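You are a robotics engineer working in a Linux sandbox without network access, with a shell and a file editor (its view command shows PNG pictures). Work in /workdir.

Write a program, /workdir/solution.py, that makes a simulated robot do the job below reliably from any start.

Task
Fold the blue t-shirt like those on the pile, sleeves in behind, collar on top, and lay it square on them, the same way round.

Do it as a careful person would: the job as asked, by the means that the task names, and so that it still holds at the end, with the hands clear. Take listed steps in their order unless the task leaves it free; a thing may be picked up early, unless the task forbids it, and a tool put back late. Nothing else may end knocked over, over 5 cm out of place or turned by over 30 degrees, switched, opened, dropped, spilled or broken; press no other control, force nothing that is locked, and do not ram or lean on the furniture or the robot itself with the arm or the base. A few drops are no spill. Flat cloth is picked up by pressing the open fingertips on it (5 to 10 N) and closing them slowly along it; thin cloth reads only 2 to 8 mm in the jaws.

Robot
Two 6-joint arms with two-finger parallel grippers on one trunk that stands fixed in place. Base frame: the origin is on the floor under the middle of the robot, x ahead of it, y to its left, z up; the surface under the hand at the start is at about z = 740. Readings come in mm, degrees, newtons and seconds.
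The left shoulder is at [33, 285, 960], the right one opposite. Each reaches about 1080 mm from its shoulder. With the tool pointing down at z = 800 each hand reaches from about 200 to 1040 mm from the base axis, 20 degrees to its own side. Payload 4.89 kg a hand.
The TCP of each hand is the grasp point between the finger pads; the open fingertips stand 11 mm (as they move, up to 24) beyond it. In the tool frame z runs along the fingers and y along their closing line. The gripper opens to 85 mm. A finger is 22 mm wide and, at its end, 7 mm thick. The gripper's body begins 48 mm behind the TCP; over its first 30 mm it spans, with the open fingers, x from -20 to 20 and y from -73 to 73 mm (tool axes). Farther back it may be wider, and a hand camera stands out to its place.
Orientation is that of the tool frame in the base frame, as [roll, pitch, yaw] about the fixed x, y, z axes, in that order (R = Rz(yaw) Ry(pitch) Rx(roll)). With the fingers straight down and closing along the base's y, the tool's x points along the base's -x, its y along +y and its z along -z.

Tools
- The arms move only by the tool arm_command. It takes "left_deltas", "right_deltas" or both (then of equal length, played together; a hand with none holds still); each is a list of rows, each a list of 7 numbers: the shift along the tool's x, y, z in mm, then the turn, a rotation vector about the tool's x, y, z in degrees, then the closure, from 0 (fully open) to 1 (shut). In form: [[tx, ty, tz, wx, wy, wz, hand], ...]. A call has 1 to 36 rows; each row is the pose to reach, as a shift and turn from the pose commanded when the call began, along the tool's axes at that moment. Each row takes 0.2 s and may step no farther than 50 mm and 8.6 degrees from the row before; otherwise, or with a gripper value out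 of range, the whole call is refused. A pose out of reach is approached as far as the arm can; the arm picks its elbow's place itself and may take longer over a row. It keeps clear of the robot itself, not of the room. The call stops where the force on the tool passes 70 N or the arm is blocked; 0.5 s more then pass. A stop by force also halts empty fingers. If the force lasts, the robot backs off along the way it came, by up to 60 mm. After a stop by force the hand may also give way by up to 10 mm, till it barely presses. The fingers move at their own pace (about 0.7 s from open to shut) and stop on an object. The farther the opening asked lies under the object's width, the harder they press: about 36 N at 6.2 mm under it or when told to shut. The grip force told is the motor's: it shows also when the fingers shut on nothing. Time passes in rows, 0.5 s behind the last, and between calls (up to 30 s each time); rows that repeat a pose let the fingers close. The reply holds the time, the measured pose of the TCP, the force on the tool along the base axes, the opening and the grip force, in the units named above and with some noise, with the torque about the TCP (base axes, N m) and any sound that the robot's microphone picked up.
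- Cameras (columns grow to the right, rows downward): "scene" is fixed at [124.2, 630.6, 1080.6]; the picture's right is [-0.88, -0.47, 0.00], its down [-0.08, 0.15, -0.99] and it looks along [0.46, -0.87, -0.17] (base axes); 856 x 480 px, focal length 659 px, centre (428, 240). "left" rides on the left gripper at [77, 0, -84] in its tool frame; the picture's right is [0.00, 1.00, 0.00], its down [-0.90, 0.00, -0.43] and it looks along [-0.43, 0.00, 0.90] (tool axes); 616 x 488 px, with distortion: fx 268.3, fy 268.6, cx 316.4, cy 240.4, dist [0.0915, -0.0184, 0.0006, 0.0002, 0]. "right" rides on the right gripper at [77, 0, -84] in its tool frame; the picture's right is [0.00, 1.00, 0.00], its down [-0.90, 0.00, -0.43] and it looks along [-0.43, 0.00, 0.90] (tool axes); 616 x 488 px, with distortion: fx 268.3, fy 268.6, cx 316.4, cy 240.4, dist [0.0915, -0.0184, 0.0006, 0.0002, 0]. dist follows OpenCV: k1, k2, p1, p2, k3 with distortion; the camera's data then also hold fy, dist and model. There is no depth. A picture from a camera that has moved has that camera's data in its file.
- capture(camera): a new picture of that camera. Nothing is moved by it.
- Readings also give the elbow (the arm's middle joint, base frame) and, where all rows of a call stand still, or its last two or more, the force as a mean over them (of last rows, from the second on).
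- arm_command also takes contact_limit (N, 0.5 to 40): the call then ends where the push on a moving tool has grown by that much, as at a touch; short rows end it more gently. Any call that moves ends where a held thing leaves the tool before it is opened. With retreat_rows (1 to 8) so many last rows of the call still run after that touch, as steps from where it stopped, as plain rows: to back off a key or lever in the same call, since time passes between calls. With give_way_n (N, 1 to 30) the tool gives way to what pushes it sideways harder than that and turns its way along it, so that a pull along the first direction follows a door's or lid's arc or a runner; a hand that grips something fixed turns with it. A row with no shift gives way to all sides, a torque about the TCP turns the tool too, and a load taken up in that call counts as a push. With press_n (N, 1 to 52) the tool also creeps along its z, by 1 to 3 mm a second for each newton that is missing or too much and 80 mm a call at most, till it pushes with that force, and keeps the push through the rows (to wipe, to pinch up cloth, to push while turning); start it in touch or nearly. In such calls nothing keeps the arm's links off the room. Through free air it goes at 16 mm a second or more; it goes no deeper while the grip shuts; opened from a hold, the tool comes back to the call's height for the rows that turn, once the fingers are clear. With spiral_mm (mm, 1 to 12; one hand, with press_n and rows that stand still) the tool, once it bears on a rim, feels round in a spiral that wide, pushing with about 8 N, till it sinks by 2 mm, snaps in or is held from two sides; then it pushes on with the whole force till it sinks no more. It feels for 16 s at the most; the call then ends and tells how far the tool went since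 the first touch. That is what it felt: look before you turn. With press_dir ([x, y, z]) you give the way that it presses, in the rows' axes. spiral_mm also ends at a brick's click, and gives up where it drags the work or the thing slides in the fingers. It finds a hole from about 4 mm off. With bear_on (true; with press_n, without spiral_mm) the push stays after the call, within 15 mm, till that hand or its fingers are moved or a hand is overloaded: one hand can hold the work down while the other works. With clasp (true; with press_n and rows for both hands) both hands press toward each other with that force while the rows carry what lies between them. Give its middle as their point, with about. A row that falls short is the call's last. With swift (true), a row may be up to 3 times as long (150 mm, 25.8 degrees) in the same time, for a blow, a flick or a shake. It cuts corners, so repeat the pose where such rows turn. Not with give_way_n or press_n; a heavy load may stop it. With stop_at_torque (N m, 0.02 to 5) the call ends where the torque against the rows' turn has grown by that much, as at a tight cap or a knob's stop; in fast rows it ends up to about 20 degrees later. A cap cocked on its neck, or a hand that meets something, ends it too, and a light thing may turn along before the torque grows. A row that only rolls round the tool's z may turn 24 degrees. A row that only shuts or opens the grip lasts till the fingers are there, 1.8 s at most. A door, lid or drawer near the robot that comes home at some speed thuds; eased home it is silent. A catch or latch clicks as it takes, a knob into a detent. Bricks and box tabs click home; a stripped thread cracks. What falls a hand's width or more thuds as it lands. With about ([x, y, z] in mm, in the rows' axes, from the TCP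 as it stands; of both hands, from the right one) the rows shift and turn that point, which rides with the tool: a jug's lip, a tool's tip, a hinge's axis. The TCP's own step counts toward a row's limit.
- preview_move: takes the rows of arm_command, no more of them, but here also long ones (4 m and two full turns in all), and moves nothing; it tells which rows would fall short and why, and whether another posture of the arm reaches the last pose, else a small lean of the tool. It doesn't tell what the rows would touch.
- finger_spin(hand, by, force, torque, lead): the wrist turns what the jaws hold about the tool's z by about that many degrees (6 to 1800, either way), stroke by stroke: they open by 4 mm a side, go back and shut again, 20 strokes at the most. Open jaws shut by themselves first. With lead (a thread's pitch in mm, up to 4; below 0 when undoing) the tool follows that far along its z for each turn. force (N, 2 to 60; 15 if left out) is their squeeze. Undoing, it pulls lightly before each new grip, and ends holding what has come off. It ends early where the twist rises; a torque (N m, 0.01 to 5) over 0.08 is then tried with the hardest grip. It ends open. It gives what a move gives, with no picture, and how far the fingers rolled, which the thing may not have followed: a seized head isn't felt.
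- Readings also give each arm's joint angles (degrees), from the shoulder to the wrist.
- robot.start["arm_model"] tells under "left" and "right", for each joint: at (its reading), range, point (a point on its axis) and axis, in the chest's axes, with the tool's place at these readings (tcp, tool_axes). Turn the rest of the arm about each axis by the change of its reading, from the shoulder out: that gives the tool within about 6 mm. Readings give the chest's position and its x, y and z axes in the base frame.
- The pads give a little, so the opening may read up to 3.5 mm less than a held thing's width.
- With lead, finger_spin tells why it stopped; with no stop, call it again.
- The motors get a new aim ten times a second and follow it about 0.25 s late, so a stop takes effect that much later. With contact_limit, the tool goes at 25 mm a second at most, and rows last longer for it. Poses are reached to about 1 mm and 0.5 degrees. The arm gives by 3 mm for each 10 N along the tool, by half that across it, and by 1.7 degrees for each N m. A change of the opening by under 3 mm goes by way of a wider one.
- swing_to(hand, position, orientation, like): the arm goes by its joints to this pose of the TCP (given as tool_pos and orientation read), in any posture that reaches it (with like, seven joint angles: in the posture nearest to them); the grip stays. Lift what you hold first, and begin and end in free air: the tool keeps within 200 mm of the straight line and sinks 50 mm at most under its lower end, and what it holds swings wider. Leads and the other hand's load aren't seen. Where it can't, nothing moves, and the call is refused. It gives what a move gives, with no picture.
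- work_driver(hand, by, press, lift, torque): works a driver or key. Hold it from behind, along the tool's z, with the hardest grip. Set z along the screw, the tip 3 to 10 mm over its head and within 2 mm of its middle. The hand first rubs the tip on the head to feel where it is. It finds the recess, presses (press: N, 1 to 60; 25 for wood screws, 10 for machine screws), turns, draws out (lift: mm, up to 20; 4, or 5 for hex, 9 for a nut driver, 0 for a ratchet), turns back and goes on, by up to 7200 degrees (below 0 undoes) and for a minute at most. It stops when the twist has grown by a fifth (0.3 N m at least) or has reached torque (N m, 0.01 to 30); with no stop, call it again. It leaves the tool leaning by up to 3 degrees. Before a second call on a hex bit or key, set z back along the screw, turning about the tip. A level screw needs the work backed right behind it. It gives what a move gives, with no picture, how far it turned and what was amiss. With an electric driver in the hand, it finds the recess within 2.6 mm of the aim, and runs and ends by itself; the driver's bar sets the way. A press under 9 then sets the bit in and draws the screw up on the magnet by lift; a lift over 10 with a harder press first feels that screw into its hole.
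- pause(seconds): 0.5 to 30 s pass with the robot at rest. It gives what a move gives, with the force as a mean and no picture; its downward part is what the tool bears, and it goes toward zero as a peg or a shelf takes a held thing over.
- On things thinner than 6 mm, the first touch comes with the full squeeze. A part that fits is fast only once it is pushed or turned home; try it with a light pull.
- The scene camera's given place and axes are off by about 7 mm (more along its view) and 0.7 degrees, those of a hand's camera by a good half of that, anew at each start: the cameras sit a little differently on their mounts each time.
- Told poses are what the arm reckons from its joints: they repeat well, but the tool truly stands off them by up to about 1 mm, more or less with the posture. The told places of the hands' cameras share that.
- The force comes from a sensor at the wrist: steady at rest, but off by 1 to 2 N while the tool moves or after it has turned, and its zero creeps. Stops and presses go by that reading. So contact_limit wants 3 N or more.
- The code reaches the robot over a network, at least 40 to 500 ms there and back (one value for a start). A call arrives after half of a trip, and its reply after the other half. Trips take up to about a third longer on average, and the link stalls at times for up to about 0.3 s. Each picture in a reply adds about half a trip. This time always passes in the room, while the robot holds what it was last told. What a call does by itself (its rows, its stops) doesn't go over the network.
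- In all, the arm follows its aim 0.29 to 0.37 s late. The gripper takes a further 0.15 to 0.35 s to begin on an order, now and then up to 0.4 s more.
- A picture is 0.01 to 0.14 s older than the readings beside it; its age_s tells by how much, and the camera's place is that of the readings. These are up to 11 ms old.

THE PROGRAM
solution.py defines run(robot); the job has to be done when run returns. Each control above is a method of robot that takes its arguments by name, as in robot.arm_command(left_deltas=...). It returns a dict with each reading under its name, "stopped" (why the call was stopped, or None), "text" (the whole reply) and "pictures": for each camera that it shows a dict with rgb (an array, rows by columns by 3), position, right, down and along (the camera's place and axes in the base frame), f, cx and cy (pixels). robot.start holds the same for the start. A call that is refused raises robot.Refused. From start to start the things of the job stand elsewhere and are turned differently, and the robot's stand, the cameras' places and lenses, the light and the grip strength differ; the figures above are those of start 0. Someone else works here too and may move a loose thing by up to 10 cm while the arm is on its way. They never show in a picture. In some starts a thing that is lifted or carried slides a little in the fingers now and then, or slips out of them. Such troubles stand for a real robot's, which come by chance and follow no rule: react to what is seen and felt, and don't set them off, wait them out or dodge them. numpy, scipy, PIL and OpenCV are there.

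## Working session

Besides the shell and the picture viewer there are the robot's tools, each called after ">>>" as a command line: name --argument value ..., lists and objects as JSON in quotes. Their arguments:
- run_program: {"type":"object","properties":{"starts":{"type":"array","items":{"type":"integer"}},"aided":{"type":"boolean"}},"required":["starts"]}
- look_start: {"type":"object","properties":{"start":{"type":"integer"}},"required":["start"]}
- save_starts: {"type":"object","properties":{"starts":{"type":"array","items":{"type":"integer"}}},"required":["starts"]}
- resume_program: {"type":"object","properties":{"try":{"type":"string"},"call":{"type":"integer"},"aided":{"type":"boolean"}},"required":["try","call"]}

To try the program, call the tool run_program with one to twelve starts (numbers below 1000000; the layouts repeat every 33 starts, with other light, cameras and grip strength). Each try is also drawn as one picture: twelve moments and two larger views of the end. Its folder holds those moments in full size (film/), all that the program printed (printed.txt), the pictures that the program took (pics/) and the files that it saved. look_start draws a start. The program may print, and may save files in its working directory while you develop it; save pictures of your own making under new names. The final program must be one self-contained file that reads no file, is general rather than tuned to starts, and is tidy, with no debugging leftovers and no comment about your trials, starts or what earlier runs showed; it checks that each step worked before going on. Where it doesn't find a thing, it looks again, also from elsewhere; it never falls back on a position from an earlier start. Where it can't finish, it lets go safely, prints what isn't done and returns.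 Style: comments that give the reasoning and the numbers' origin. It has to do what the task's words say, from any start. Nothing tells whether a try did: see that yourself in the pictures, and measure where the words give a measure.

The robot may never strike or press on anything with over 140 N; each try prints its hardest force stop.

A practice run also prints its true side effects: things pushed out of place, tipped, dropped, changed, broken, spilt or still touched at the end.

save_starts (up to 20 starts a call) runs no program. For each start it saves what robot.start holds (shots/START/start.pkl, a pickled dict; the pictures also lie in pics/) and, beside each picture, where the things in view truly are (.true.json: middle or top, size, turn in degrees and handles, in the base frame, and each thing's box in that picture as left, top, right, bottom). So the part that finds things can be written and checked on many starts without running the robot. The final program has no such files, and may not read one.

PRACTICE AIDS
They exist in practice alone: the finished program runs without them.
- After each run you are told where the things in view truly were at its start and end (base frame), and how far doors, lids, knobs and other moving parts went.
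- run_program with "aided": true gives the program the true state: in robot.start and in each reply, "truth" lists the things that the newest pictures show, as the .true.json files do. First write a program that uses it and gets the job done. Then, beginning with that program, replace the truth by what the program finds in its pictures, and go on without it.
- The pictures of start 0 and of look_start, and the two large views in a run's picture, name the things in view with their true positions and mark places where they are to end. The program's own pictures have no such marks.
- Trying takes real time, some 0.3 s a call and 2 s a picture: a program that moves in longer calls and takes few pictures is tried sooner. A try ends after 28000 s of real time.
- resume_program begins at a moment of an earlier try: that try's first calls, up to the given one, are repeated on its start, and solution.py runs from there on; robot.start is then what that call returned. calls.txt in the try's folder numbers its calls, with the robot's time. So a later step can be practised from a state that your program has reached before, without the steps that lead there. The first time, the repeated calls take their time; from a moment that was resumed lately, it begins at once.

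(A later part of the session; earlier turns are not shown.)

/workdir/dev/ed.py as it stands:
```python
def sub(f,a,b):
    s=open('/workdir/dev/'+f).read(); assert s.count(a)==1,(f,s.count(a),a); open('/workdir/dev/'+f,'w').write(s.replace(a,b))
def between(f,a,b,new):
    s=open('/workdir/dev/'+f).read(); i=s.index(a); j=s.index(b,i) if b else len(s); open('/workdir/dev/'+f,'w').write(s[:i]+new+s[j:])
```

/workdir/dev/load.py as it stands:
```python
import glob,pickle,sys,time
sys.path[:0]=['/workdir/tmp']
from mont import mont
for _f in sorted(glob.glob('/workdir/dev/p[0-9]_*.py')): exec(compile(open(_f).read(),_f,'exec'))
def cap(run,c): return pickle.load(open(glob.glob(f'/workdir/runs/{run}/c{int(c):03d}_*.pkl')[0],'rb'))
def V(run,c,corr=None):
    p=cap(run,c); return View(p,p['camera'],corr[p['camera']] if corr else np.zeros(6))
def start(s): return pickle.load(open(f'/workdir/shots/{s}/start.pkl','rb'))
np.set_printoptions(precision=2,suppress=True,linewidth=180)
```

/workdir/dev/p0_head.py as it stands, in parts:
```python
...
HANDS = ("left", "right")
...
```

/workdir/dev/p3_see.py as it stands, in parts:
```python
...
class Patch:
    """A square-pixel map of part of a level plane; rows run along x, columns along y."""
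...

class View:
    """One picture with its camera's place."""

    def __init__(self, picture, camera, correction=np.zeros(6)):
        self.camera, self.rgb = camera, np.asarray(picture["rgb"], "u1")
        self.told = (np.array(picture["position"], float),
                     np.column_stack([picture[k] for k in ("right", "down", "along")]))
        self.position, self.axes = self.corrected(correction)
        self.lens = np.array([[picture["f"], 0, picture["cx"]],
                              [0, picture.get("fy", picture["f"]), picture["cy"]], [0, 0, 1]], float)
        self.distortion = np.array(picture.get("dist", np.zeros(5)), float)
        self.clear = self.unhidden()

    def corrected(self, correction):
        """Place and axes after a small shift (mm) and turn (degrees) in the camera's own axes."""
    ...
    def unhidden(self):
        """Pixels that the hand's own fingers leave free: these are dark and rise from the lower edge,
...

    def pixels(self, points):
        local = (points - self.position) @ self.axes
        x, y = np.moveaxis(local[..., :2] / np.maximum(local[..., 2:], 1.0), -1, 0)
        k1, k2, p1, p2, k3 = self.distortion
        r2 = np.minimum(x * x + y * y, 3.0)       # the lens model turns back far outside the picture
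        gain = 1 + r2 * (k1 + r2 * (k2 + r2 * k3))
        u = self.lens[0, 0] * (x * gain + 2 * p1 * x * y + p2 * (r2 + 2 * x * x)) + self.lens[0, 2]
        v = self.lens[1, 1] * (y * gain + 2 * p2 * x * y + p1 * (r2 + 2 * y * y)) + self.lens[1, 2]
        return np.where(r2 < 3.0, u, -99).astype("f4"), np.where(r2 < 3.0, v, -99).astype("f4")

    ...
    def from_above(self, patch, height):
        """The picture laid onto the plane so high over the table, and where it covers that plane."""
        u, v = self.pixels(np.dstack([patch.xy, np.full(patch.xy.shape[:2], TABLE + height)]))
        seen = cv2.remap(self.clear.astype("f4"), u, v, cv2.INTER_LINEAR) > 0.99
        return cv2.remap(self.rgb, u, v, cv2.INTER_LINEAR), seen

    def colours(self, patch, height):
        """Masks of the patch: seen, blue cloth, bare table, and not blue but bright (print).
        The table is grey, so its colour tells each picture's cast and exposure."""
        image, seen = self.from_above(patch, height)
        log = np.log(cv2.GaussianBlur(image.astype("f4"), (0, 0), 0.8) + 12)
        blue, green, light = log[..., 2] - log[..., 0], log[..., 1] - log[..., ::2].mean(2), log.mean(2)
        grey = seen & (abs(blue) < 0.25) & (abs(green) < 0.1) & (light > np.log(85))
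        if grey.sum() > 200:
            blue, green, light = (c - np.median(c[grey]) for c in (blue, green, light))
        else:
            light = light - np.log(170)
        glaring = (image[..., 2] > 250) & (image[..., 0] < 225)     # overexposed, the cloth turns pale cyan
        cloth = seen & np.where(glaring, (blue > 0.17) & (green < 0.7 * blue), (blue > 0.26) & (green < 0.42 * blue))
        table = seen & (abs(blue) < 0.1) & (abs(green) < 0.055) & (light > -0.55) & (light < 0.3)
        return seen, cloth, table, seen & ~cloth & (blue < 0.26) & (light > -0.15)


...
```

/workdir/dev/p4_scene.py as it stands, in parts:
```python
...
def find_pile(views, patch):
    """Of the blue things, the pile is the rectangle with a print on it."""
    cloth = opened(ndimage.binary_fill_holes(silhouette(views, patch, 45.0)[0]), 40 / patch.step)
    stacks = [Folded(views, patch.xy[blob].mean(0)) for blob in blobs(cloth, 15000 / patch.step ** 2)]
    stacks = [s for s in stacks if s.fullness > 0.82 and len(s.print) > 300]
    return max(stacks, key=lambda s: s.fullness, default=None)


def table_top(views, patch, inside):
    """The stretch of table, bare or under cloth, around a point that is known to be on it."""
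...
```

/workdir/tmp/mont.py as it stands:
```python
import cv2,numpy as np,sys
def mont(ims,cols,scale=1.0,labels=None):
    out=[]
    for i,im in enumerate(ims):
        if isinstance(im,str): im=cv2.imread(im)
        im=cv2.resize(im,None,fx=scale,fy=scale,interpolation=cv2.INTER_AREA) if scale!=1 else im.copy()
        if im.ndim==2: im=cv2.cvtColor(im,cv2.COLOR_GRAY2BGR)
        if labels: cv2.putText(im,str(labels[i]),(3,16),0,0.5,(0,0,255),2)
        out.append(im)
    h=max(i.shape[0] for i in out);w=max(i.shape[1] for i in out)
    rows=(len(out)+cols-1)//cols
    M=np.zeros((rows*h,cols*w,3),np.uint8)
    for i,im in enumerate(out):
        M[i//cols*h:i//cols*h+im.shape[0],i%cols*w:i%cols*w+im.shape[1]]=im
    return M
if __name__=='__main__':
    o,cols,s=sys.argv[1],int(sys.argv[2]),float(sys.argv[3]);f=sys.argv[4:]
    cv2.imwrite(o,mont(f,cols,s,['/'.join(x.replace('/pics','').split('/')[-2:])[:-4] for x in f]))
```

View /workdir/tmp/a.png

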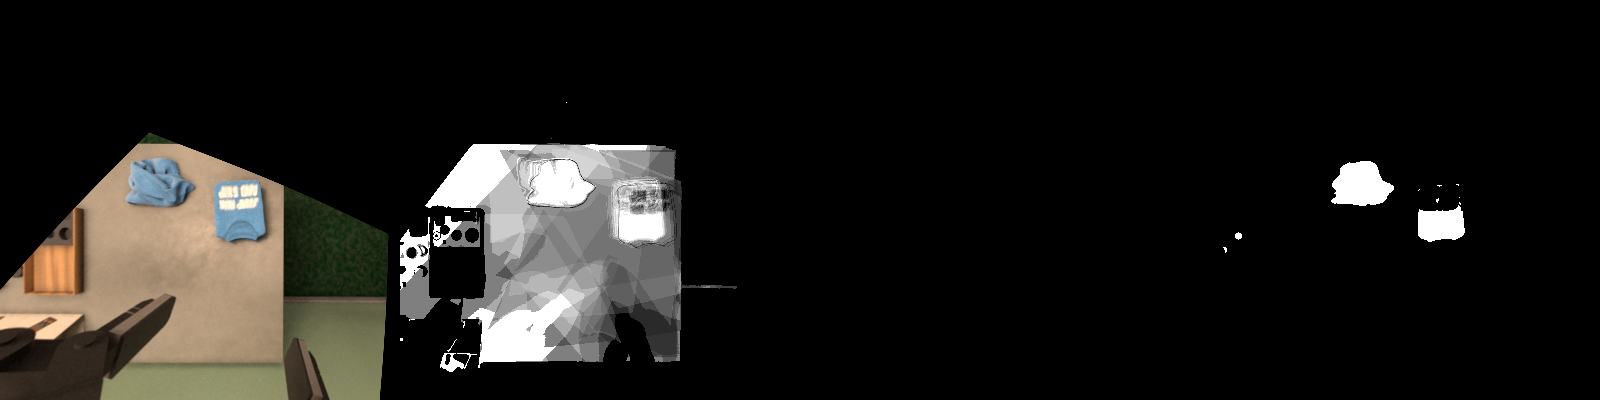

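View /workdir/tmp/b.png

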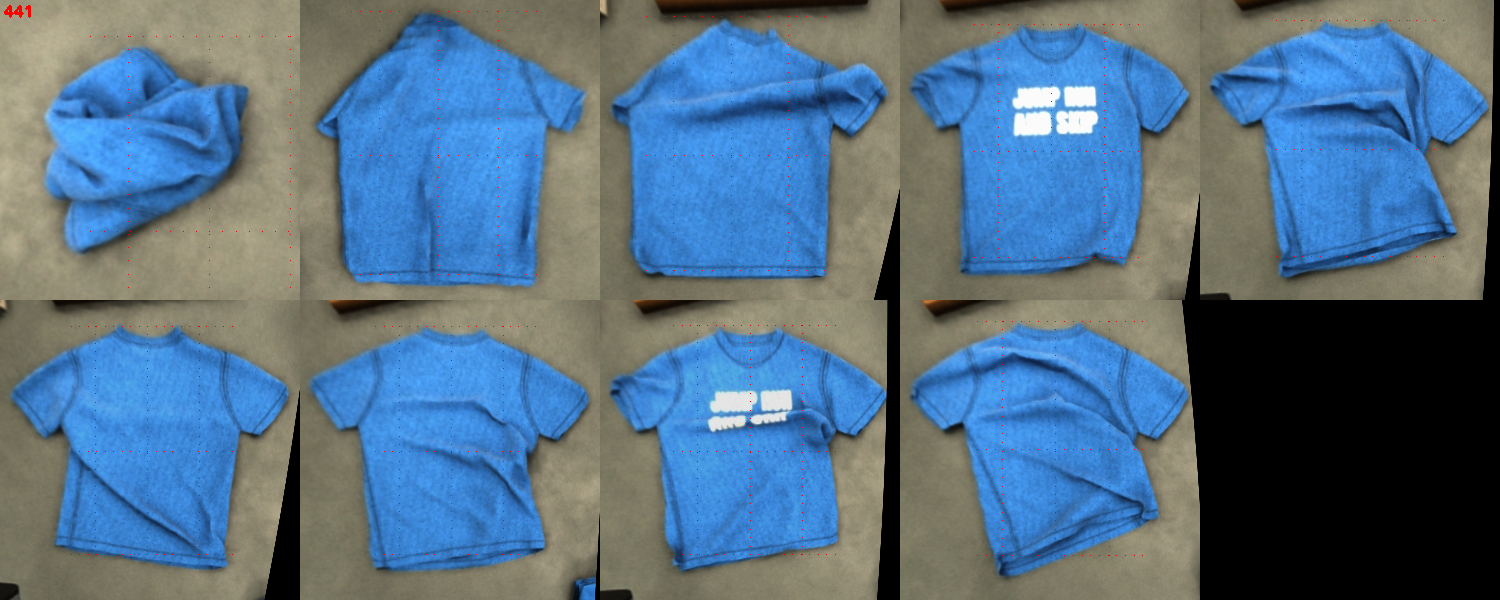

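```bash
cd /workdir/dev; ls; cat ../tmp/laytab.py
```

```text
dbg.py
e20.py
e21.py
e22.py
e23.py
e24.py
e25.py
e26.py
e27.py
ecommon.py
ed.py
fake.py
load.py
mk.sh
old
old27
old30
old31
old33
p0_head.py
p1_arm.py
p2_move.py
p3_see.py
p4_scene.py
p5_shirt.py
p6_hold.py
p7_job.py
"""laytab.py runs: geometry of each side lay"""
exec(open('/workdir/dev/load.py').read())
import re
rows=[]
for pat in sys.argv[1:]:
  for d in sorted(glob.glob(f'/workdir/runs/{pat}*')):
    L=open(d+'/log.txt').read().split('\n'); cur=None; prev=None
    P=lambda l:np.array([[float(x) for x in m.split()] for m in re.findall(r'\|[LR] p (\S+ \S+ \S+)',l)])
    for i,l in enumerate(L):
        if l.startswith('#spot'): m=re.match(r'#spot (\[.*\]) (\S+)',l); spot=Axes(eval(m[1]),float(m[2]))
        if l.startswith('#hold'):
            cur=dict(cost=float(l.split()[2]),pts=eval(l[l.index('[('):])) if 'lay_by' in l else None
        if cur is not None:
            if l.startswith('#width'): cur['g']=eval(l[7:])
            if l.startswith('#taut'):
                cur['taut']=int(l.split()[2]); cur['hung']=P(L[i-1]); k=i+1
                while k<len(L)-1 and re.search(r'g \d\.\d \|',L[k+1]): k+=1
                cur['laid']=P(L[k]); cur['rows']=sum(int(x.split()[2]) for x in L[i+1:k+1])
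            if l.startswith('#lay'): cur['side']=l[5]
            if l.startswith('#wr'): cur['w']=float(l[4:])
        if l.startswith('#shirt'):
            m=re.search(r'#shirt (\d+) .*spread (\S+) .*flaw (\S+) (\w)',l)
            if cur and 'side' in cur:
                h,e=spot.local(cur['hung'][:,:2]),spot.local(cur['laid'][:,:2]); o=np.argsort(e[:,1]); tw=np.sign(e[0,0]); t=((e-h)*[tw,1])[o]; z=cur['hung'][o,2]-764
                s=pickle.load(open(d+'/s%03d.pk'%int(m[1]),'rb')); A=Axes(s['origin'],s['collar']); c=(spot.local(A.world((0,216)))-(0,216))*[tw,1]
                lean=np.array(cur['pts'][1][1])[o,4:]@np.array([spot.u*tw,spot.v]).T
                rows.append((float(m[2]),'%s %s%s tw%+d @%3d prev %.2f dz %3d extra %3d %3d dir %2d %2d taut %d w %d rows %d g %.1f %.1f off %3d %3d %3d lean %3d %3d -> %.3f/%s w%.0f'%(d[-3:],cur['side'],'U' if m[4]=='T' else 'D',tw,spot.collar,prev,z[0]-z[1],*(np.linalg.norm(t,axis=1)-z+20),*[bearing(x) for x in t],cur['taut'],np.linalg.norm(e[0]-e[1]),cur['rows'],*np.array(cur['g'])[o],*c,tw*wrap(A.collar-spot.collar),*lean[:,0],float(m[2]),m[3],cur['w']),prev,z[0]-z[1]))
            cur=None; prev=float(m[2])
for r in sorted(rows):
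    if abs(r[3])<25: print(r[1])
```

```bash
cd /workdir/tmp; python3 laytab.py 030 031 032 034 | awk '{ $0=$0; print }' | sed -e 's/ dz *-\?[0-9]*//' -e 's/ rows [0-9]*//' -e 's/extra.*dir/dir/' | awk '$0!~/prev 0.[2-6]/' | cut -c1-120
```

```text
403 AD tw+1 @340 prev 0.82 dir 17 13 taut 343 w 314 g 3.1 2.4 off  33  30 -11 lean  30   0 -> 0.784/106 w52
448 AD tw-1 @170 prev 1.00 dir 12 11 taut 301 w 284 g 1.9 3.8 off  17  40   0 lean   0   0 -> 0.786/81 w34
370 BD tw+1 @250 prev 0.73 dir 17 14 taut 237 w 214 g 2.5 2.8 off  45 -42   3 lean  10  16 -> 0.790/90 w32
385 AD tw-1 @ 94 prev 0.72 dir 17 15 taut 333 w 320 g 3.0 1.5 off  36   5  12 lean   0  19 -> 0.805/75 w23
365 AU tw+1 @327 prev 0.85 dir 16 14 taut 328 w 302 g 3.0 1.5 off  10  21   0 lean  14  26 -> 0.813/98 w61
403 AU tw+1 @340 prev 0.84 dir 17 13 taut 345 w 313 g 2.9 1.6 off  27  13  -8 lean  26   0 -> 0.816/100 w60
403 BD tw+1 @340 prev 0.82 dir 17 13 taut 343 w 315 g 3.1 3.1 off  35  25 -12 lean  31   0 -> 0.820/102 w33
422 BD tw+1 @180 prev 0.87 dir 16 14 taut 319 w 300 g 2.9 1.6 off  14  26   0 lean   0  14 -> 0.839/71 w19
403 BD tw+1 @340 prev 0.93 dir 17 13 taut 344 w 312 g 2.9 2.9 off  15  11  -8 lean  32   0 -> 0.844/86 w33
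365 AU tw+1 @327 prev 0.94 dir 15 15 taut 336 w 315 g 3.3 1.5 off  13  24   0 lean   9  26 -> 0.847/83 w62
404 BD tw+1 @270 prev 0.80 dir 17 14 taut 241 w 221 g 2.7 3.5 off  50 -53  10 lean   0   0 -> 0.847/84 w12
441 BD tw+1 @260 prev 0.81 dir 16 15 taut 261 w 251 g 3.1 4.1 off  49 -29   6 lean   0   0 -> 0.850/71 w18
454 BD tw+1 @270 prev 0.84 dir 17 14 taut 259 w 234 g 3.6 3.2 off  36 -33  10 lean   0   0 -> 0.850/62 w21
337 BD tw+1 @240 prev 0.82 dir 17 15 taut 274 w 256 g 2.8 2.8 off  35 -38   8 lean   0  16 -> 0.859/70 w16
343 BD tw+1 @240 prev 0.79 dir 17 15 taut 269 w 250 g 3.2 3.2 off  28 -52   5 lean   0  10 -> 0.871/71 w22
422 AD tw-1 @180 prev 0.95 dir 17 15 taut 305 w 287 g 2.3 3.6 off  12  45  -5 lean   0   0 -> 0.873/71 w21
370 BD tw+1 @250 prev 0.94 dir 17 15 taut 343 w 325 g 3.1 1.6 off  11   3  -5 lean   0  11 -> 0.880/69 w28
446 BD tw+1 @280 prev 0.78 dir 16 15 taut 307 w 295 g 3.7 2.5 off  34 -24   4 lean   0   0 -> 0.881/42 w27
441 BD tw+1 @260 prev 0.96 dir 17 15 taut 343 w 322 g 2.4 2.9 off   8   8  -4 lean   0   0 -> 0.882/59 w34
373 BD tw+1 @260 prev 0.87 dir 16 14 taut 344 w 325 g 1.6 1.6 off -22  28   1 lean  19  11 -> 0.883/89 w38
422 AD tw-1 @180 prev 0.84 dir 17 15 taut 313 w 296 g 2.3 3.2 off  38  20  10 lean   0   0 -> 0.886/76 w16
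436 BD tw+1 @350 prev 0.92 dir 16 13 taut 343 w 310 g 2.3 2.9 off   8   3  -2 lean  40  15 -> 0.886/72 w35
337 BD tw+1 @240 prev 0.90 dir 17 14 taut 344 w 323 g 2.5 3.1 off  15   0  -6 lean   0  11 -> 0.887/48 w30
445 BD tw+1 @180 prev 0.81 dir 16 14 taut 250 w 231 g 4.0 4.0 off  40 -30   2 lean   0  15 -> 0.890/73 w12
337 AU tw+1 @240 prev 0.96 dir 17 15 taut 340 w 318 g 2.8 3.6 off   1 -14   1 lean   0  11 -> 0.901/64 w65
421 AD tw-1 @270 prev 0.96 dir 17 13 taut 344 w 323 g 3.7 2.2 off   2  -3   0 lean   0   0 -> 0.901/45 w23
422 AD tw-1 @180 prev 0.96 dir 17 15 taut 308 w 286 g 2.3 2.3 off  -8  -9   0 lean   0   0 -> 0.905/49 w26
365 BD tw+1 @327 prev 0.91 dir 15 15 taut 312 w 294 g 3.7 1.9 off  12  22   1 lean  10  34 -> 0.911/47 w20
365 BD tw+1 @327 prev 0.95 dir 15 15 taut 330 w 306 g 3.7 1.9 off  11   3   1 lean   6  36 -> 0.911/42 w26
441 AU tw+1 @260 prev 0.97 dir 17 15 taut 343 w 323 g 2.4 3.6 off  15  13  -4 lean   0   0 -> 0.914/47 w58
448 BD tw+1 @170 prev 0.79 dir 18 15 taut 272 w 238 g 3.8 2.9 off  43 -33   4 lean  40   0 -> 0.921/66 w14
436 AD tw-1 @350 prev 0.96 dir 16 14 taut 340 w 304 g 2.3 2.3 off   0   0  -1 lean  28  -8 -> 0.923/58 w20
399 AD tw-1 @180 prev 0.94 dir 17 14 taut 292 w 268 g 2.8 2.3 off   1 -20   0 lean   0   9 -> 0.924/37 w31
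370 BD tw+1 @250 prev 0.98 dir 16 15 taut 343 w 328 g 2.8 2.5 off   9  16  -4 lean   8  12 -> 0.925/41 w26
403 AU tw+1 @340 prev 0.93 dir 17 13 taut 308 w 277 g 2.9 1.9 off   6 -15   3 lean  29   0 -> 0.927/37 w58
403 BD tw+1 @340 prev 0.79 dir 17 13 taut 294 w 264 g 6.0 2.9 off  29 -28   6 lean  30   7 -> 0.927/53 w16
355 BD tw+1 @190 prev 0.81 dir 16 14 taut 319 w 297 g 2.9 3.2 off  18  -6   2 lean   0  16 -> 0.935/32 w23
399 BD tw+1 @180 prev 0.81 dir 17 14 taut 336 w 310 g 3.7 5.3 off  18   2   0 lean   0   6 -> 0.938/29 w17
370 BD tw+1 @250 prev 1.00 dir 17 15 taut 343 w 324 g 2.5 2.5 off   6  12  -3 lean  10  12 -> 0.944/27 w26
365 AU tw+1 @327 prev 0.91 dir 16 16 taut 336 w 321 g 3.3 1.9 off  13  -1   2 lean   9  34 -> 0.945/44 w45
451 AD tw-1 @ 97 prev 0.74 dir 17 15 taut 342 w 329 g 1.9 2.4 off  16 -15   5 lean   0  18 -> 0.951/35 w17
365 BD tw+1 @327 prev 0.80 dir 15 15 taut 325 w 305 g 3.7 3.7 off  12  -4   0 lean  15  26 -> 0.953/39 w15
422 BD tw+1 @180 prev 0.91 dir 17 14 taut 343 w 317 g 2.9 3.2 off   3   7  -2 lean   0  10 -> 0.955/59 w13
421 BD tw+1 @270 prev 0.79 dir 17 14 taut 345 w 322 g 3.0 3.3 off  -3   6  -1 lean   0   0 -> 0.957/38 w12
416 AD tw-1 @280 prev 0.97 dir 17 13 taut 344 w 324 g 2.8 2.5 off  -3  -6   0 lean   0   0 -> 0.958/19 w16
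333 AD tw-1 @260 prev 0.98 dir 17 14 taut 344 w 322 g 2.8 2.8 off  -1  -6   0 lean   0   0 -> 0.962/18 w16
422 BD tw+1 @180 prev 0.81 dir 16 14 taut 344 w 325 g 2.0 2.9 off   2   5   0 lean   0  15 -> 0.964/20 w13
436 BD tw+1 @350 prev 0.81 dir 16 12 taut 327 w 291 g 2.3 4.0 off   9  15  -1 lean  38  14 -> 0.965/27 w16
441 AU tw+1 @260 prev 0.85 dir 17 15 taut 343 w 322 g 2.4 2.4 off   0  -3   1 lean   0   0 -> 0.965/34 w61
402 BD tw+1 @280 prev 0.82 dir 17 14 taut 326 w 306 g 3.6 5.3 off  28   4   3 lean   0   0 -> 0.967/40 w12
455 BD tw+1 @180 prev 0.70 dir 17 14 taut 342 w 316 g 2.9 2.5 off  15  -7   2 lean   0   6 -> 0.967/35 w11
355 BD tw+1 @190 prev 0.97 dir 17 14 taut 345 w 316 g 2.9 2.4 off   0  -6   0 lean   0  11 -> 0.969/23 w14
416 BD tw+1 @280 prev 0.80 dir 16 15 taut 343 w 326 g 2.5 3.5 off  11  -9   2 lean  11   0 -> 0.969/20 w12
453 BD tw+1 @280 prev 0.81 dir 16 13 taut 344 w 321 g 3.2 3.2 off  17   3  -4 lean   0   0 -> 0.969/30 w14
338 AD tw-1 @270 prev 0.79 dir 17 14 taut 345 w 324 g 2.3 2.3 off  -9 -12   0 lean   0   0 -> 0.970/19 w14
408 BD tw+1 @100 prev 0.80 dir 17 14 taut 284 w 263 g 3.2 2.9 off  24 -29   4 lean   0   0 -> 0.970/47 w13
421 BD tw+1 @270 prev 0.90 dir 16 14 taut 343 w 325 g 3.0 3.3 off  -1  -2   0 lean   0   0 -> 0.971/21 w11
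364 BD tw+1 @280 prev 0.83 dir 16 14 taut 320 w 303 g 3.2 3.5 off  23 -24   6 lean   0   0 -> 0.975/34 w13
331 BD tw+1 @250 prev 0.79 dir 16 14 taut 344 w 325 g 2.3 2.9 off   2 -10   0 lean   0   0 -> 0.978/13 w12
343 AU tw+1 @240 prev 0.87 dir 17 15 taut 344 w 330 g 3.2 3.2 off  -3  -9   0 lean   0  11 -> 0.979/27 w55
333 BD tw+1 @260 prev 0.81 dir 17 15 taut 344 w 327 g 3.1 2.5 off   5  -8   1 lean   0   0 -> 0.981/19 w12
342 AD tw-1 @100 prev 0.98 dir 16 14 taut 344 w 323 g 2.9 3.2 off  -2  -8   0 lean   0   0 -> 0.981/14 w15
338 AD tw-1 @270 prev 0.99 dir 17 14 taut 344 w 324 g 2.7 2.3 off  -4 -17   0 lean   0   0 -> 0.984/20 w12
370 AU tw+1 @250 prev 0.79 dir 17 15 taut 343 w 327 g 1.9 2.5 off -14   4  -1 lean  10  11 -> 0.984/24 w48
436 AD tw-1 @350 prev 0.89 dir 15 13 taut 342 w 309 g 2.9 2.3 off   0  -2   0 lean  32   0 -> 0.984/20 w14
408 AD tw-1 @100 prev 0.97 dir 17 14 taut 343 w 320 g 2.4 1.9 off   0  -3   0 lean   0   0 -> 0.986/16 w16
372 BD tw+1 @260 prev 0.80 dir 17 15 taut 321 w 302 g 3.1 3.1 off  24 -13   1 lean  11   9 -> 0.987/20 w10
333 AD tw-1 @260 prev 0.99 dir 17 14 taut 344 w 326 g 2.5 2.8 off  -1   0   0 lean   0   0 -> 0.990/11 w12
402 AD tw-1 @280 prev 0.97 dir 17 13 taut 342 w 321 g 3.1 1.9 off  -7 -10   0 lean   0   0 -> 0.991/21 w12
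454 AD tw-1 @270 prev 0.85 dir 17 14 taut 343 w 322 g 4.0 2.9 off   1 -11   1 lean   0   0 -> 0.991/17 w10
333 BD tw+1 @260 prev 0.96 dir 17 15 taut 344 w 325 g 2.8 3.1 off   2  -6   1 lean   0   0 -> 0.993/11 w12
445 AD tw-1 @180 prev 0.89 dir 17 15 taut 342 w 319 g 2.9 2.9 off   1  -7   2 lean   0   0 -> 0.994/14 w9
453 AD tw-1 @280 prev 0.97 dir 17 14 taut 343 w 328 g 2.3 2.3 off  -5  -8   3 lean  11   0 -> 0.995/13 w11
399 BD tw+1 @180 prev 0.92 dir 17 14 taut 323 w 299 g 2.3 2.3 off   0   4   0 lean   0   9 -> 0.996/18 w11
446 AD tw-1 @280 prev 0.88 dir 17 13 taut 342 w 319 g 2.8 2.5 off   0  -9   0 lean   0   0 -> 0.996/14 w13
364 BD tw+1 @280 prev 0.97 dir 17 15 taut 343 w 328 g 2.9 3.2 off  16  -3   5 lean   0   0 -> 0.997/32 w10
376 BD tw+1 @250 prev 0.78 dir 17 15 taut 343 w 325 g 2.8 2.8 off  29  -2   4 lean   0   9 -> 0.997/25 w10
404 AD tw-1 @270 prev 0.85 dir 17 14 taut 342 w 324 g 1.9 2.4 off  -7 -10   1 lean   0   0 -> 0.997/12 w10
338 AD tw-1 @270 prev 1.01 dir 17 13 taut 344 w 324 g 2.7 2.7 off   0 -12   1 lean   0   0 -> 0.998/12 w10
370 AU tw+1 @250 prev 0.93 dir 17 15 taut 343 w 327 g 2.5 2.5 off  -2  -6   0 lean  10  11 -> 0.998/23 w46
448 BD tw+1 @170 prev 1.00 dir 16 14 taut 344 w 323 g 2.9 2.6 off  -1  -2  -1 lean   0  10 -> 0.998/61 w9
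381 BD tw+1 @100 prev 0.78 dir 17 15 taut 344 w 327 g 3.2 3.2 off   7  -2   2 lean   0   0 -> 0.999/16 w9
349 BD tw+1 @190 prev 0.78 dir 16 14 taut 344 w 325 g 2.4 3.5 off  -6   0   0 lean   0   5 -> 1.001/12 w11
364 AD tw-1 @280 prev 1.00 dir 17 13 taut 344 w 324 g 2.9 1.9 off  -4  -6   0 lean   0   0 -> 1.001/16 w11
387 BD tw+1 @280 prev 0.81 dir 17 14 taut 304 w 283 g 3.1 3.1 off  15 -16   3 lean   0   0 -> 1.004/22 w8
448 AD tw-1 @170 prev 0.92 dir 17 16 taut 344 w 326 g 2.6 2.6 off   0  -3  -1 lean   0   0 -> 1.004/16 w13
350 AD tw-1 @180 prev 0.95 dir 17 15 taut 335 w 314 g 2.9 1.6 off  -4   8   0 lean   0   0 -> 1.005/21 w9
338 BD tw+1 @270 prev 0.98 dir 17 15 taut 344 w 324 g 2.7 3.5 off  -1   2   0 lean   0   0 -> 1.006/17 w11
342 AD tw-1 @100 prev 1.02 dir 17 14 taut 340 w 316 g 3.2 2.6 off  -5  -7   1 lean   0   0 -> 1.007/15 w11
338 BD tw+1 @270 prev 1.00 dir 16 15 taut 344 w 330 g 2.7 2.7 off   0  -2   1 lean   0   0 -> 1.008/13 w9
385 AD tw-1 @ 94 prev 0.87 dir 17 15 taut 344 w 333 g 2.3 2.7 off   4  -1  -1 lean   0  19 -> 1.008/12 w9
459 BD tw+1 @250 prev 0.81 dir 17 15 taut 342 w 329 g 2.7 3.3 off  10   7   1 lean   0  17 -> 1.008/21 w11
387 BD tw+1 @280 prev 1.00 dir 16 14 taut 317 w 296 g 3.6 3.1 off   2  -2   3 lean   0   0 -> 1.009/17 w9
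330 AD tw-1 @260 prev 0.83 dir 17 14 taut 344 w 326 g 3.0 1.9 off  -3 -18   2 lean   0   0 -> 1.010/16 w9
342 AD tw-1 @100 prev 1.01 dir 16 14 taut 344 w 329 g 3.2 2.9 off   0  -8   2 lean   0   0 -> 1.010/15 w12
378 BD tw+1 @260 prev 0.82 dir 16 14 taut 343 w 327 g 5.6 2.6 off   3   8   0 lean  32  26 -> 1.010/17 w10
378 BD tw+1 @260 prev 1.01 dir 17 15 taut 343 w 330 g 2.6 3.3 off   7   0   1 lean  30  23 -> 1.011/21 w8
394 BD tw+1 @260 prev 0.86 dir 17 15 taut 343 w 328 g 3.2 2.8 off  28  -7   3 lean  35  43 -> 1.013/15 w10
419 BD tw+1 @260 prev 0.80 dir 16 15 taut 343 w 326 g 2.4 4.1 off   1  -1   0 lean   0   9 -> 1.015/11 w9
432 BD tw+1 @180 prev 0.85 dir 17 14 taut 343 w 319 g 3.1 3.8 off   4  -2   2 lean   0  15 -> 1.015/17 w9
342 BD tw+1 @100 prev 1.01 dir 17 15 taut 344 w 325 g 2.9 3.2 off  -6   0   0 lean   0   0 -> 1.016/15 w10
333 BD tw+1 @260 prev 1.00 dir 17 14 taut 340 w 319 g 2.8 2.8 off  -2  -9   2 lean   0   0 -> 1.017/13 w10
368 BD tw+1 @250 prev 0.84 dir 16 15 taut 343 w 332 g 2.4 2.4 off   2   0   0 lean   0  10 -> 1.017/12 w10
423 BD tw+1 @250 prev 0.81 dir 16 15 taut 343 w 327 g 3.2 2.4 off   9  -8   0 lean   0  17 -> 1.017/13 w8
416 BD tw+1 @280 prev 0.96 dir 17 14 taut 342 w 315 g 2.5 2.8 off  -5  -3   1 lean   9   0 -> 1.019/24 w9
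331 AU tw+1 @250 prev 1.00 dir 17 15 taut 344 w 323 g 3.1 2.3 off  -8 -21   2 lean   0   0 -> 1.020/12 w61
356 BD tw+1 @190 prev 0.95 dir 16 14 taut 339 w 314 g 2.5 2.9 off  -5  -7   1 lean   0   4 -> 1.021/12 w9
330 AD tw-1 @260 prev 1.04 dir 17 14 taut 340 w 316 g 3.3 3.7 off  -3  -4   0 lean   0   0 -> 1.022/12 w8
408 BD tw+1 @100 prev 0.99 dir 17 14 taut 343 w 325 g 2.9 2.9 off  -1  -1   0 lean   0   0 -> 1.022/12 w8
446 BD tw+1 @280 prev 1.00 dir 17 14 taut 343 w 325 g 2.5 2.5 off  -3   0   0 lean   0   0 -> 1.025/11 w10
331 BD tw+1 @250 prev 1.02 dir 17 15 taut 344 w 325 g 2.9 2.9 off  -1  13  -2 lean   0   0 -> 1.028/14 w11
355 BD tw+1 @190 prev 0.98 dir 16 14 taut 344 w 322 g 2.9 2.4 off  -4  -4   0 lean   0  11 -> 1.030/12 w8
455 AD tw-1 @180 prev 0.97 dir 17 16 taut 343 w 325 g 2.9 2.5 off  -2   0   3 lean   0   0 -> 1.031/15 w8
356 BD tw+1 @190 prev 1.02 dir 16 14 taut 345 w 328 g 2.5 3.2 off  -6   0   0 lean   0   4 -> 1.034/18 w8
349 BD tw+1 @190 prev 1.00 dir 17 14 taut 340 w 318 g 2.7 3.5 off  -2  -6   1 lean   0  11 -> 1.035/11 w8
376 BD tw+1 @250 prev 1.00 dir 16 14 taut 344 w 326 g 2.8 3.2 off   2   4   0 lean   0  10 -> 1.037/13 w8
```

```bash
cd /workdir/tmp; rm -f a.png; python3 seq.py a.png 250 6 -4,-2,-1 $(for n in 436 451 446 432 453 459 445 455; do echo 034_start$n; done); python3 hemtab.py 034
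```

```text
436 l0,r0 n2 g 4.4 2.9 down  62 425 -54 433 end  57  50 lean -12 -11 | fold 214 top -1 moved   0  -2 neck   0   6 hem -28  23  45  18
445 r0,l0 n2 g 4.0 3.6 down -46 430  65 427 end  52  54 lean   0   0 | fold 214 top 2 moved   0   1 neck   1  10 hem -26  16  29  21
453 l-12,r0 n2 g 2.3 5.2 down  58 430 -57 428 end  48  51 lean -41  11 | fold 215 top 0 moved   1   0 neck   4   8 hem -21  27  15  40
454 l0,r36 n2 g 3.2 3.6 down  56 427 -68 419 end  57  62 lean -24   6 | fold 218 top -1 moved   0   0 neck   0   4 hem   1  55  15  44
451 r0,l0 n2 g 2.7 4.1 down -77 429  56 430 end  49  48 lean   0 -35 | fold 219 top 1 moved   0  -2 neck  14  16 hem -46  35  19  18
446 l0,r24 n2 g 7.8 2.8 down  53 427 -69 418 end  54  62 lean -36   2 | fold 223 top 11 moved   0   2 neck   0  14 hem -35  41  30  28
446 l0,r12 n2 g 6.5 3.7 down  57 427 -59 426 end  54  55 lean -35  14 | fold 223 top -1 moved   1   0 neck  -3   2 hem -20  48  52  18
459 r0,l0 n2 g 3.3 2.7 down -64 426  48 428 end  57  54 lean -12   0 | fold 224 top 3 moved  -1   0 neck   0   1 hem  -8  41  38  31
455 r0,l0 n2 g 3.6 4.4 down -58 431  54 429 end  53  54 lean   0   0 | fold 224 top -1 moved   1   0 neck   2   8 hem -18  40  31  32
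448 r0,l0 n2 g 3.5 6.7 down -64 423  57 427 end  62  57 lean  -1   0 | fold 225 top -7 moved  -1   0 neck   8   3 hem -17  48  38  35
432 r0,l0 n2 g 4.5 2.4 down -70 428  67 432 end  62  58 lean   0   0 | fold 226 top 2 moved   1   0 neck   5   3 hem -36  48  21  43
```

View /workdir/tmp/a.png

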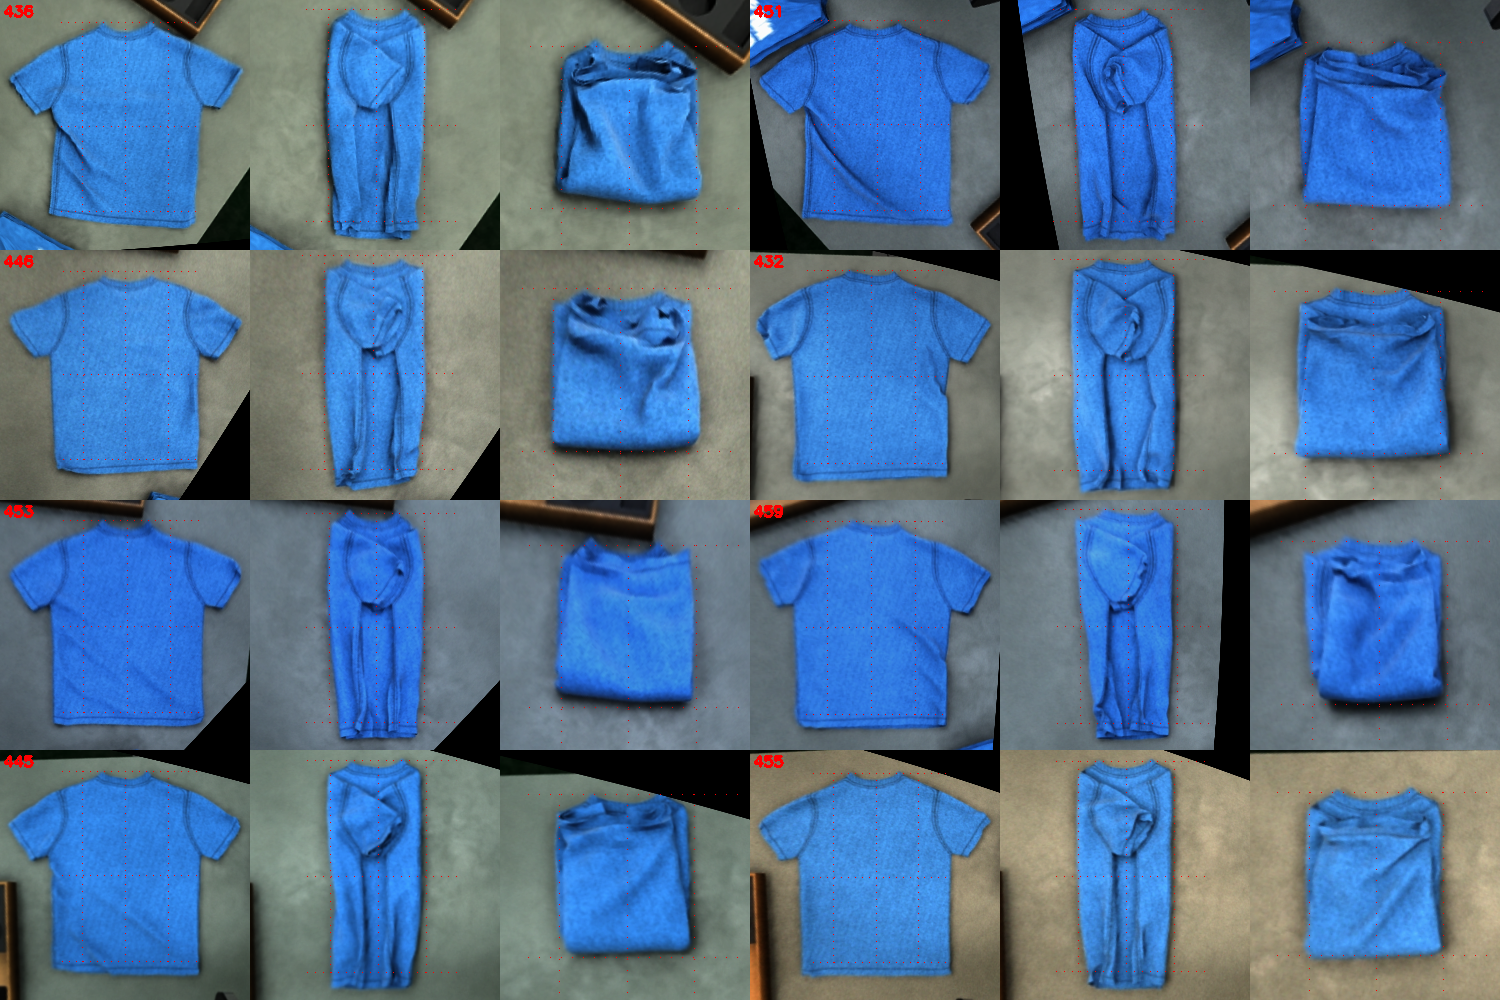

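```bash
cd /workdir/tmp; cat > t.py <<'EOF'
exec(open('/workdir/dev/load.py').read())
rows=[]
for d in sorted(glob.glob('/workdir/runs/0[23]*_start*')):
    r=d.split('/')[-1]; fs=sorted(glob.glob(d+'/c*t.pkl'))
    if len(fs)<12 or int(r[:3])<22: continue
    for f in fs[2:4]:
        p=pickle.load(open(f,'rb')); v=View(p,p['camera']); T=[t for t in p['truth'] or [] if t['name']=='blue t-shirt']
        if not T: continue
        c=np.array(T[0]['centre'][:2]); out=[]
        for q,h,half in((c+[210,30],0,50),(c,30,40)):
            im,seen=v.from_above(Patch(q,half,4.),h); log=np.log(im[seen].astype('f4')+12)
            out+=[np.median(log[:,2]-log[:,0]),np.median(log[:,1]-log[:,::2].mean(1)),np.median(np.exp(log.mean(1)))]
        rows.append([int(r[9:])]+out)
R=np.array(rows); print(len(R)); print(np.nanpercentile(R[:,1:],[0,2,16,50,84,98,100],axis=0)); print(np.nanpercentile(R[:,4]-R[:,1],[0,2,16,50,84,100]))
for k in(1,2): print(R[np.argsort(R[:,k])[[0,1,2,-3,-2,-1]]])
EOF
python3 t.py 2>&1 | tail -30
```

```text
284
[[ -0.34  -0.01 122.29   0.34   0.03 121.79]
 [ -0.13   0.01 143.39   0.49   0.05 143.37]
 [ -0.06   0.02 163.98   0.6    0.06 155.19]
 [ -0.     0.03 183.27   0.67   0.07 171.75]
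 [  0.06   0.05 209.04   0.73   0.09 192.14]
 [  0.11   0.06 236.71   0.78   0.13 214.87]
 [  0.16   0.1  257.65   0.84   0.17 229.22]]
[0.38 0.5  0.63 0.69 0.71 0.73]
[[449.    -0.34   0.02 174.28   0.34   0.04 166.48]
 [304.    -0.19  -0.   190.77   0.5    0.03 179.4 ]
 [157.    -0.19   0.04 188.09   0.49   0.08 175.93]
 [262.     0.12   0.03 182.46   0.76   0.07 178.6 ]
 [113.     0.12   0.02 168.12   0.84   0.06 148.93]
 [255.     0.16   0.02 177.62   0.84   0.07 172.7 ]]
[[422.     0.02  -0.01 195.33   0.69   0.04 175.31]
 [304.    -0.19  -0.   190.77   0.5    0.03 179.4 ]
 [ 30.     0.06   0.01 183.62   0.78   0.04 168.34]
 [136.     0.03   0.07 190.9    0.74   0.1  167.21]
 [436.     0.11   0.07 221.3    0.73   0.15 193.61]
 [253.    -0.14   0.1  184.84   0.51   0.14 176.15]]
```

```bash
cd /workdir/dev; cat > /tmp/e.py <<'EOF'
from ed import *
sub('p3_see.py','''class View:
''','''def tints(image):
    """How blue, how green and how light each pixel is, as logarithms: a cast only shifts these."""
    log = np.log(cv2.GaussianBlur(image.astype("f4"), (0, 0), 0.8) + 12)
    return log[..., 2] - log[..., 0], log[..., 1] - log[..., ::2].mean(2), log.mean(2)


class View:
''')
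sub('p3_see.py','''        self.clear = self.unhidden()
''','''        self.clear = self.unhidden()
        self.cast = self.table_tints()
''')
sub('p3_see.py','''    def pixels(self, points):''','''    def table_tints(self):
        """The table is grey and fills much of every picture, so the commonest pale colour tells the cast."""
        blue, green, light = (tint[self.clear] for tint in tints(self.rgb))
        weights = (light > np.log(85)) / (1 + (blue / 0.3) ** 2 + (green / 0.1) ** 2) ** 2
        counts, blues, greens = np.histogram2d(blue, green, 60, [(-0.6, 0.6), (-0.3, 0.3)], weights=weights)
        i, j = np.unravel_index(ndimage.gaussian_filter(counts, 2).argmax(), counts.shape)
        return blues[i:i + 2].mean(), greens[j:j + 2].mean(), np.log(170)

    def pixels(self, points):''')
between('p3_see.py','''        """Masks of the patch: seen''','        glaring =','''        """Masks of the patch: seen, blue cloth, bare table, and not blue but bright (print)."""
        image, seen = self.from_above(patch, height)
        blue, green, light = (tint - cast for tint, cast in zip(tints(image), self.cast))
        grey = seen & (abs(blue) < 0.2) & (abs(green) < 0.07) & (light > -0.7)
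        if grey.sum() > 200:
            blue, green, light = (tint - np.median(tint[grey]) for tint in (blue, green, light))
''')
EOF
PYTHONPATH=. python3 /tmp/e.py; cd ../tmp; cat > t.py <<'EOF'
exec(open('/workdir/dev/load.py').read())
n=0;worst=[]
for d in sorted(glob.glob('/workdir/runs/0[23]*_start*')):
    r=d.split('/')[-1]; fs=sorted(glob.glob(d+'/c*t.pkl'))
    if len(fs)<12 or int(r[:3])<26: continue
    for h in HANDS:
        F=[f for f in fs if h in f]; F=F[:7]+F[7:][-3:]
        C=np.array([View(pickle.load(open(f,'rb')),h).cast[:2] for f in F]); n+=len(C); e=abs(C-np.median(C,0)); k=(e*[1,2]).max(1).argmax()
        worst.append(((e*[1,2]).max(),r,F[k][-14:],C[k],np.median(C,0)))
print(n); [print(*w) for w in sorted(worst,key=lambda w:-w[0])[:8]]
r='034_start449'; ns=[int(f.split('/')[-1][1:4]) for f in sorted(glob.glob(f'/workdir/runs/{r}/c*t.pkl'))][:12]
views=[V(r,n) for n in ns]; P=Patch((480,120),800,4.); pile=find_pile(views,P); print(pile.axes.origin,pile.size,pile.height,pile.fullness,len(pile.print),table_top(views,P,pile.axes.origin).sum())
EOF
time python3 t.py
```

```text
1896
0.040000000000000036 028_start291 /c165_left.pkl [0.01 0.03] [0.01 0.05]
0.040000000000000036 028_start291 c166_right.pkl [0.01 0.03] [-0.01  0.05]
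0.020000000000000018 026_start199 c116_right.pkl [0.01 0.05] [0.01 0.04]
0.020000000000000018 026_start201 c173_right.pkl [0.01 0.04] [0.01 0.03]
0.020000000000000018 026_start204 c005_right.pkl [0.05 0.03] [0.06 0.04]
0.020000000000000018 026_start205 /c015_left.pkl [0.03 0.03] [0.03 0.04]
0.020000000000000018 026_start206 /c015_left.pkl [0.05 0.03] [0.05 0.04]
0.020000000000000018 026_start207 c154_right.pkl [0.07 0.04] [0.07 0.03]
[531.54 283.28] [180.45 218.84] 55 0.9317882195455262 1992 44401
real	1m30.433s
user	1m22.332s
sys	0m8.851s
```

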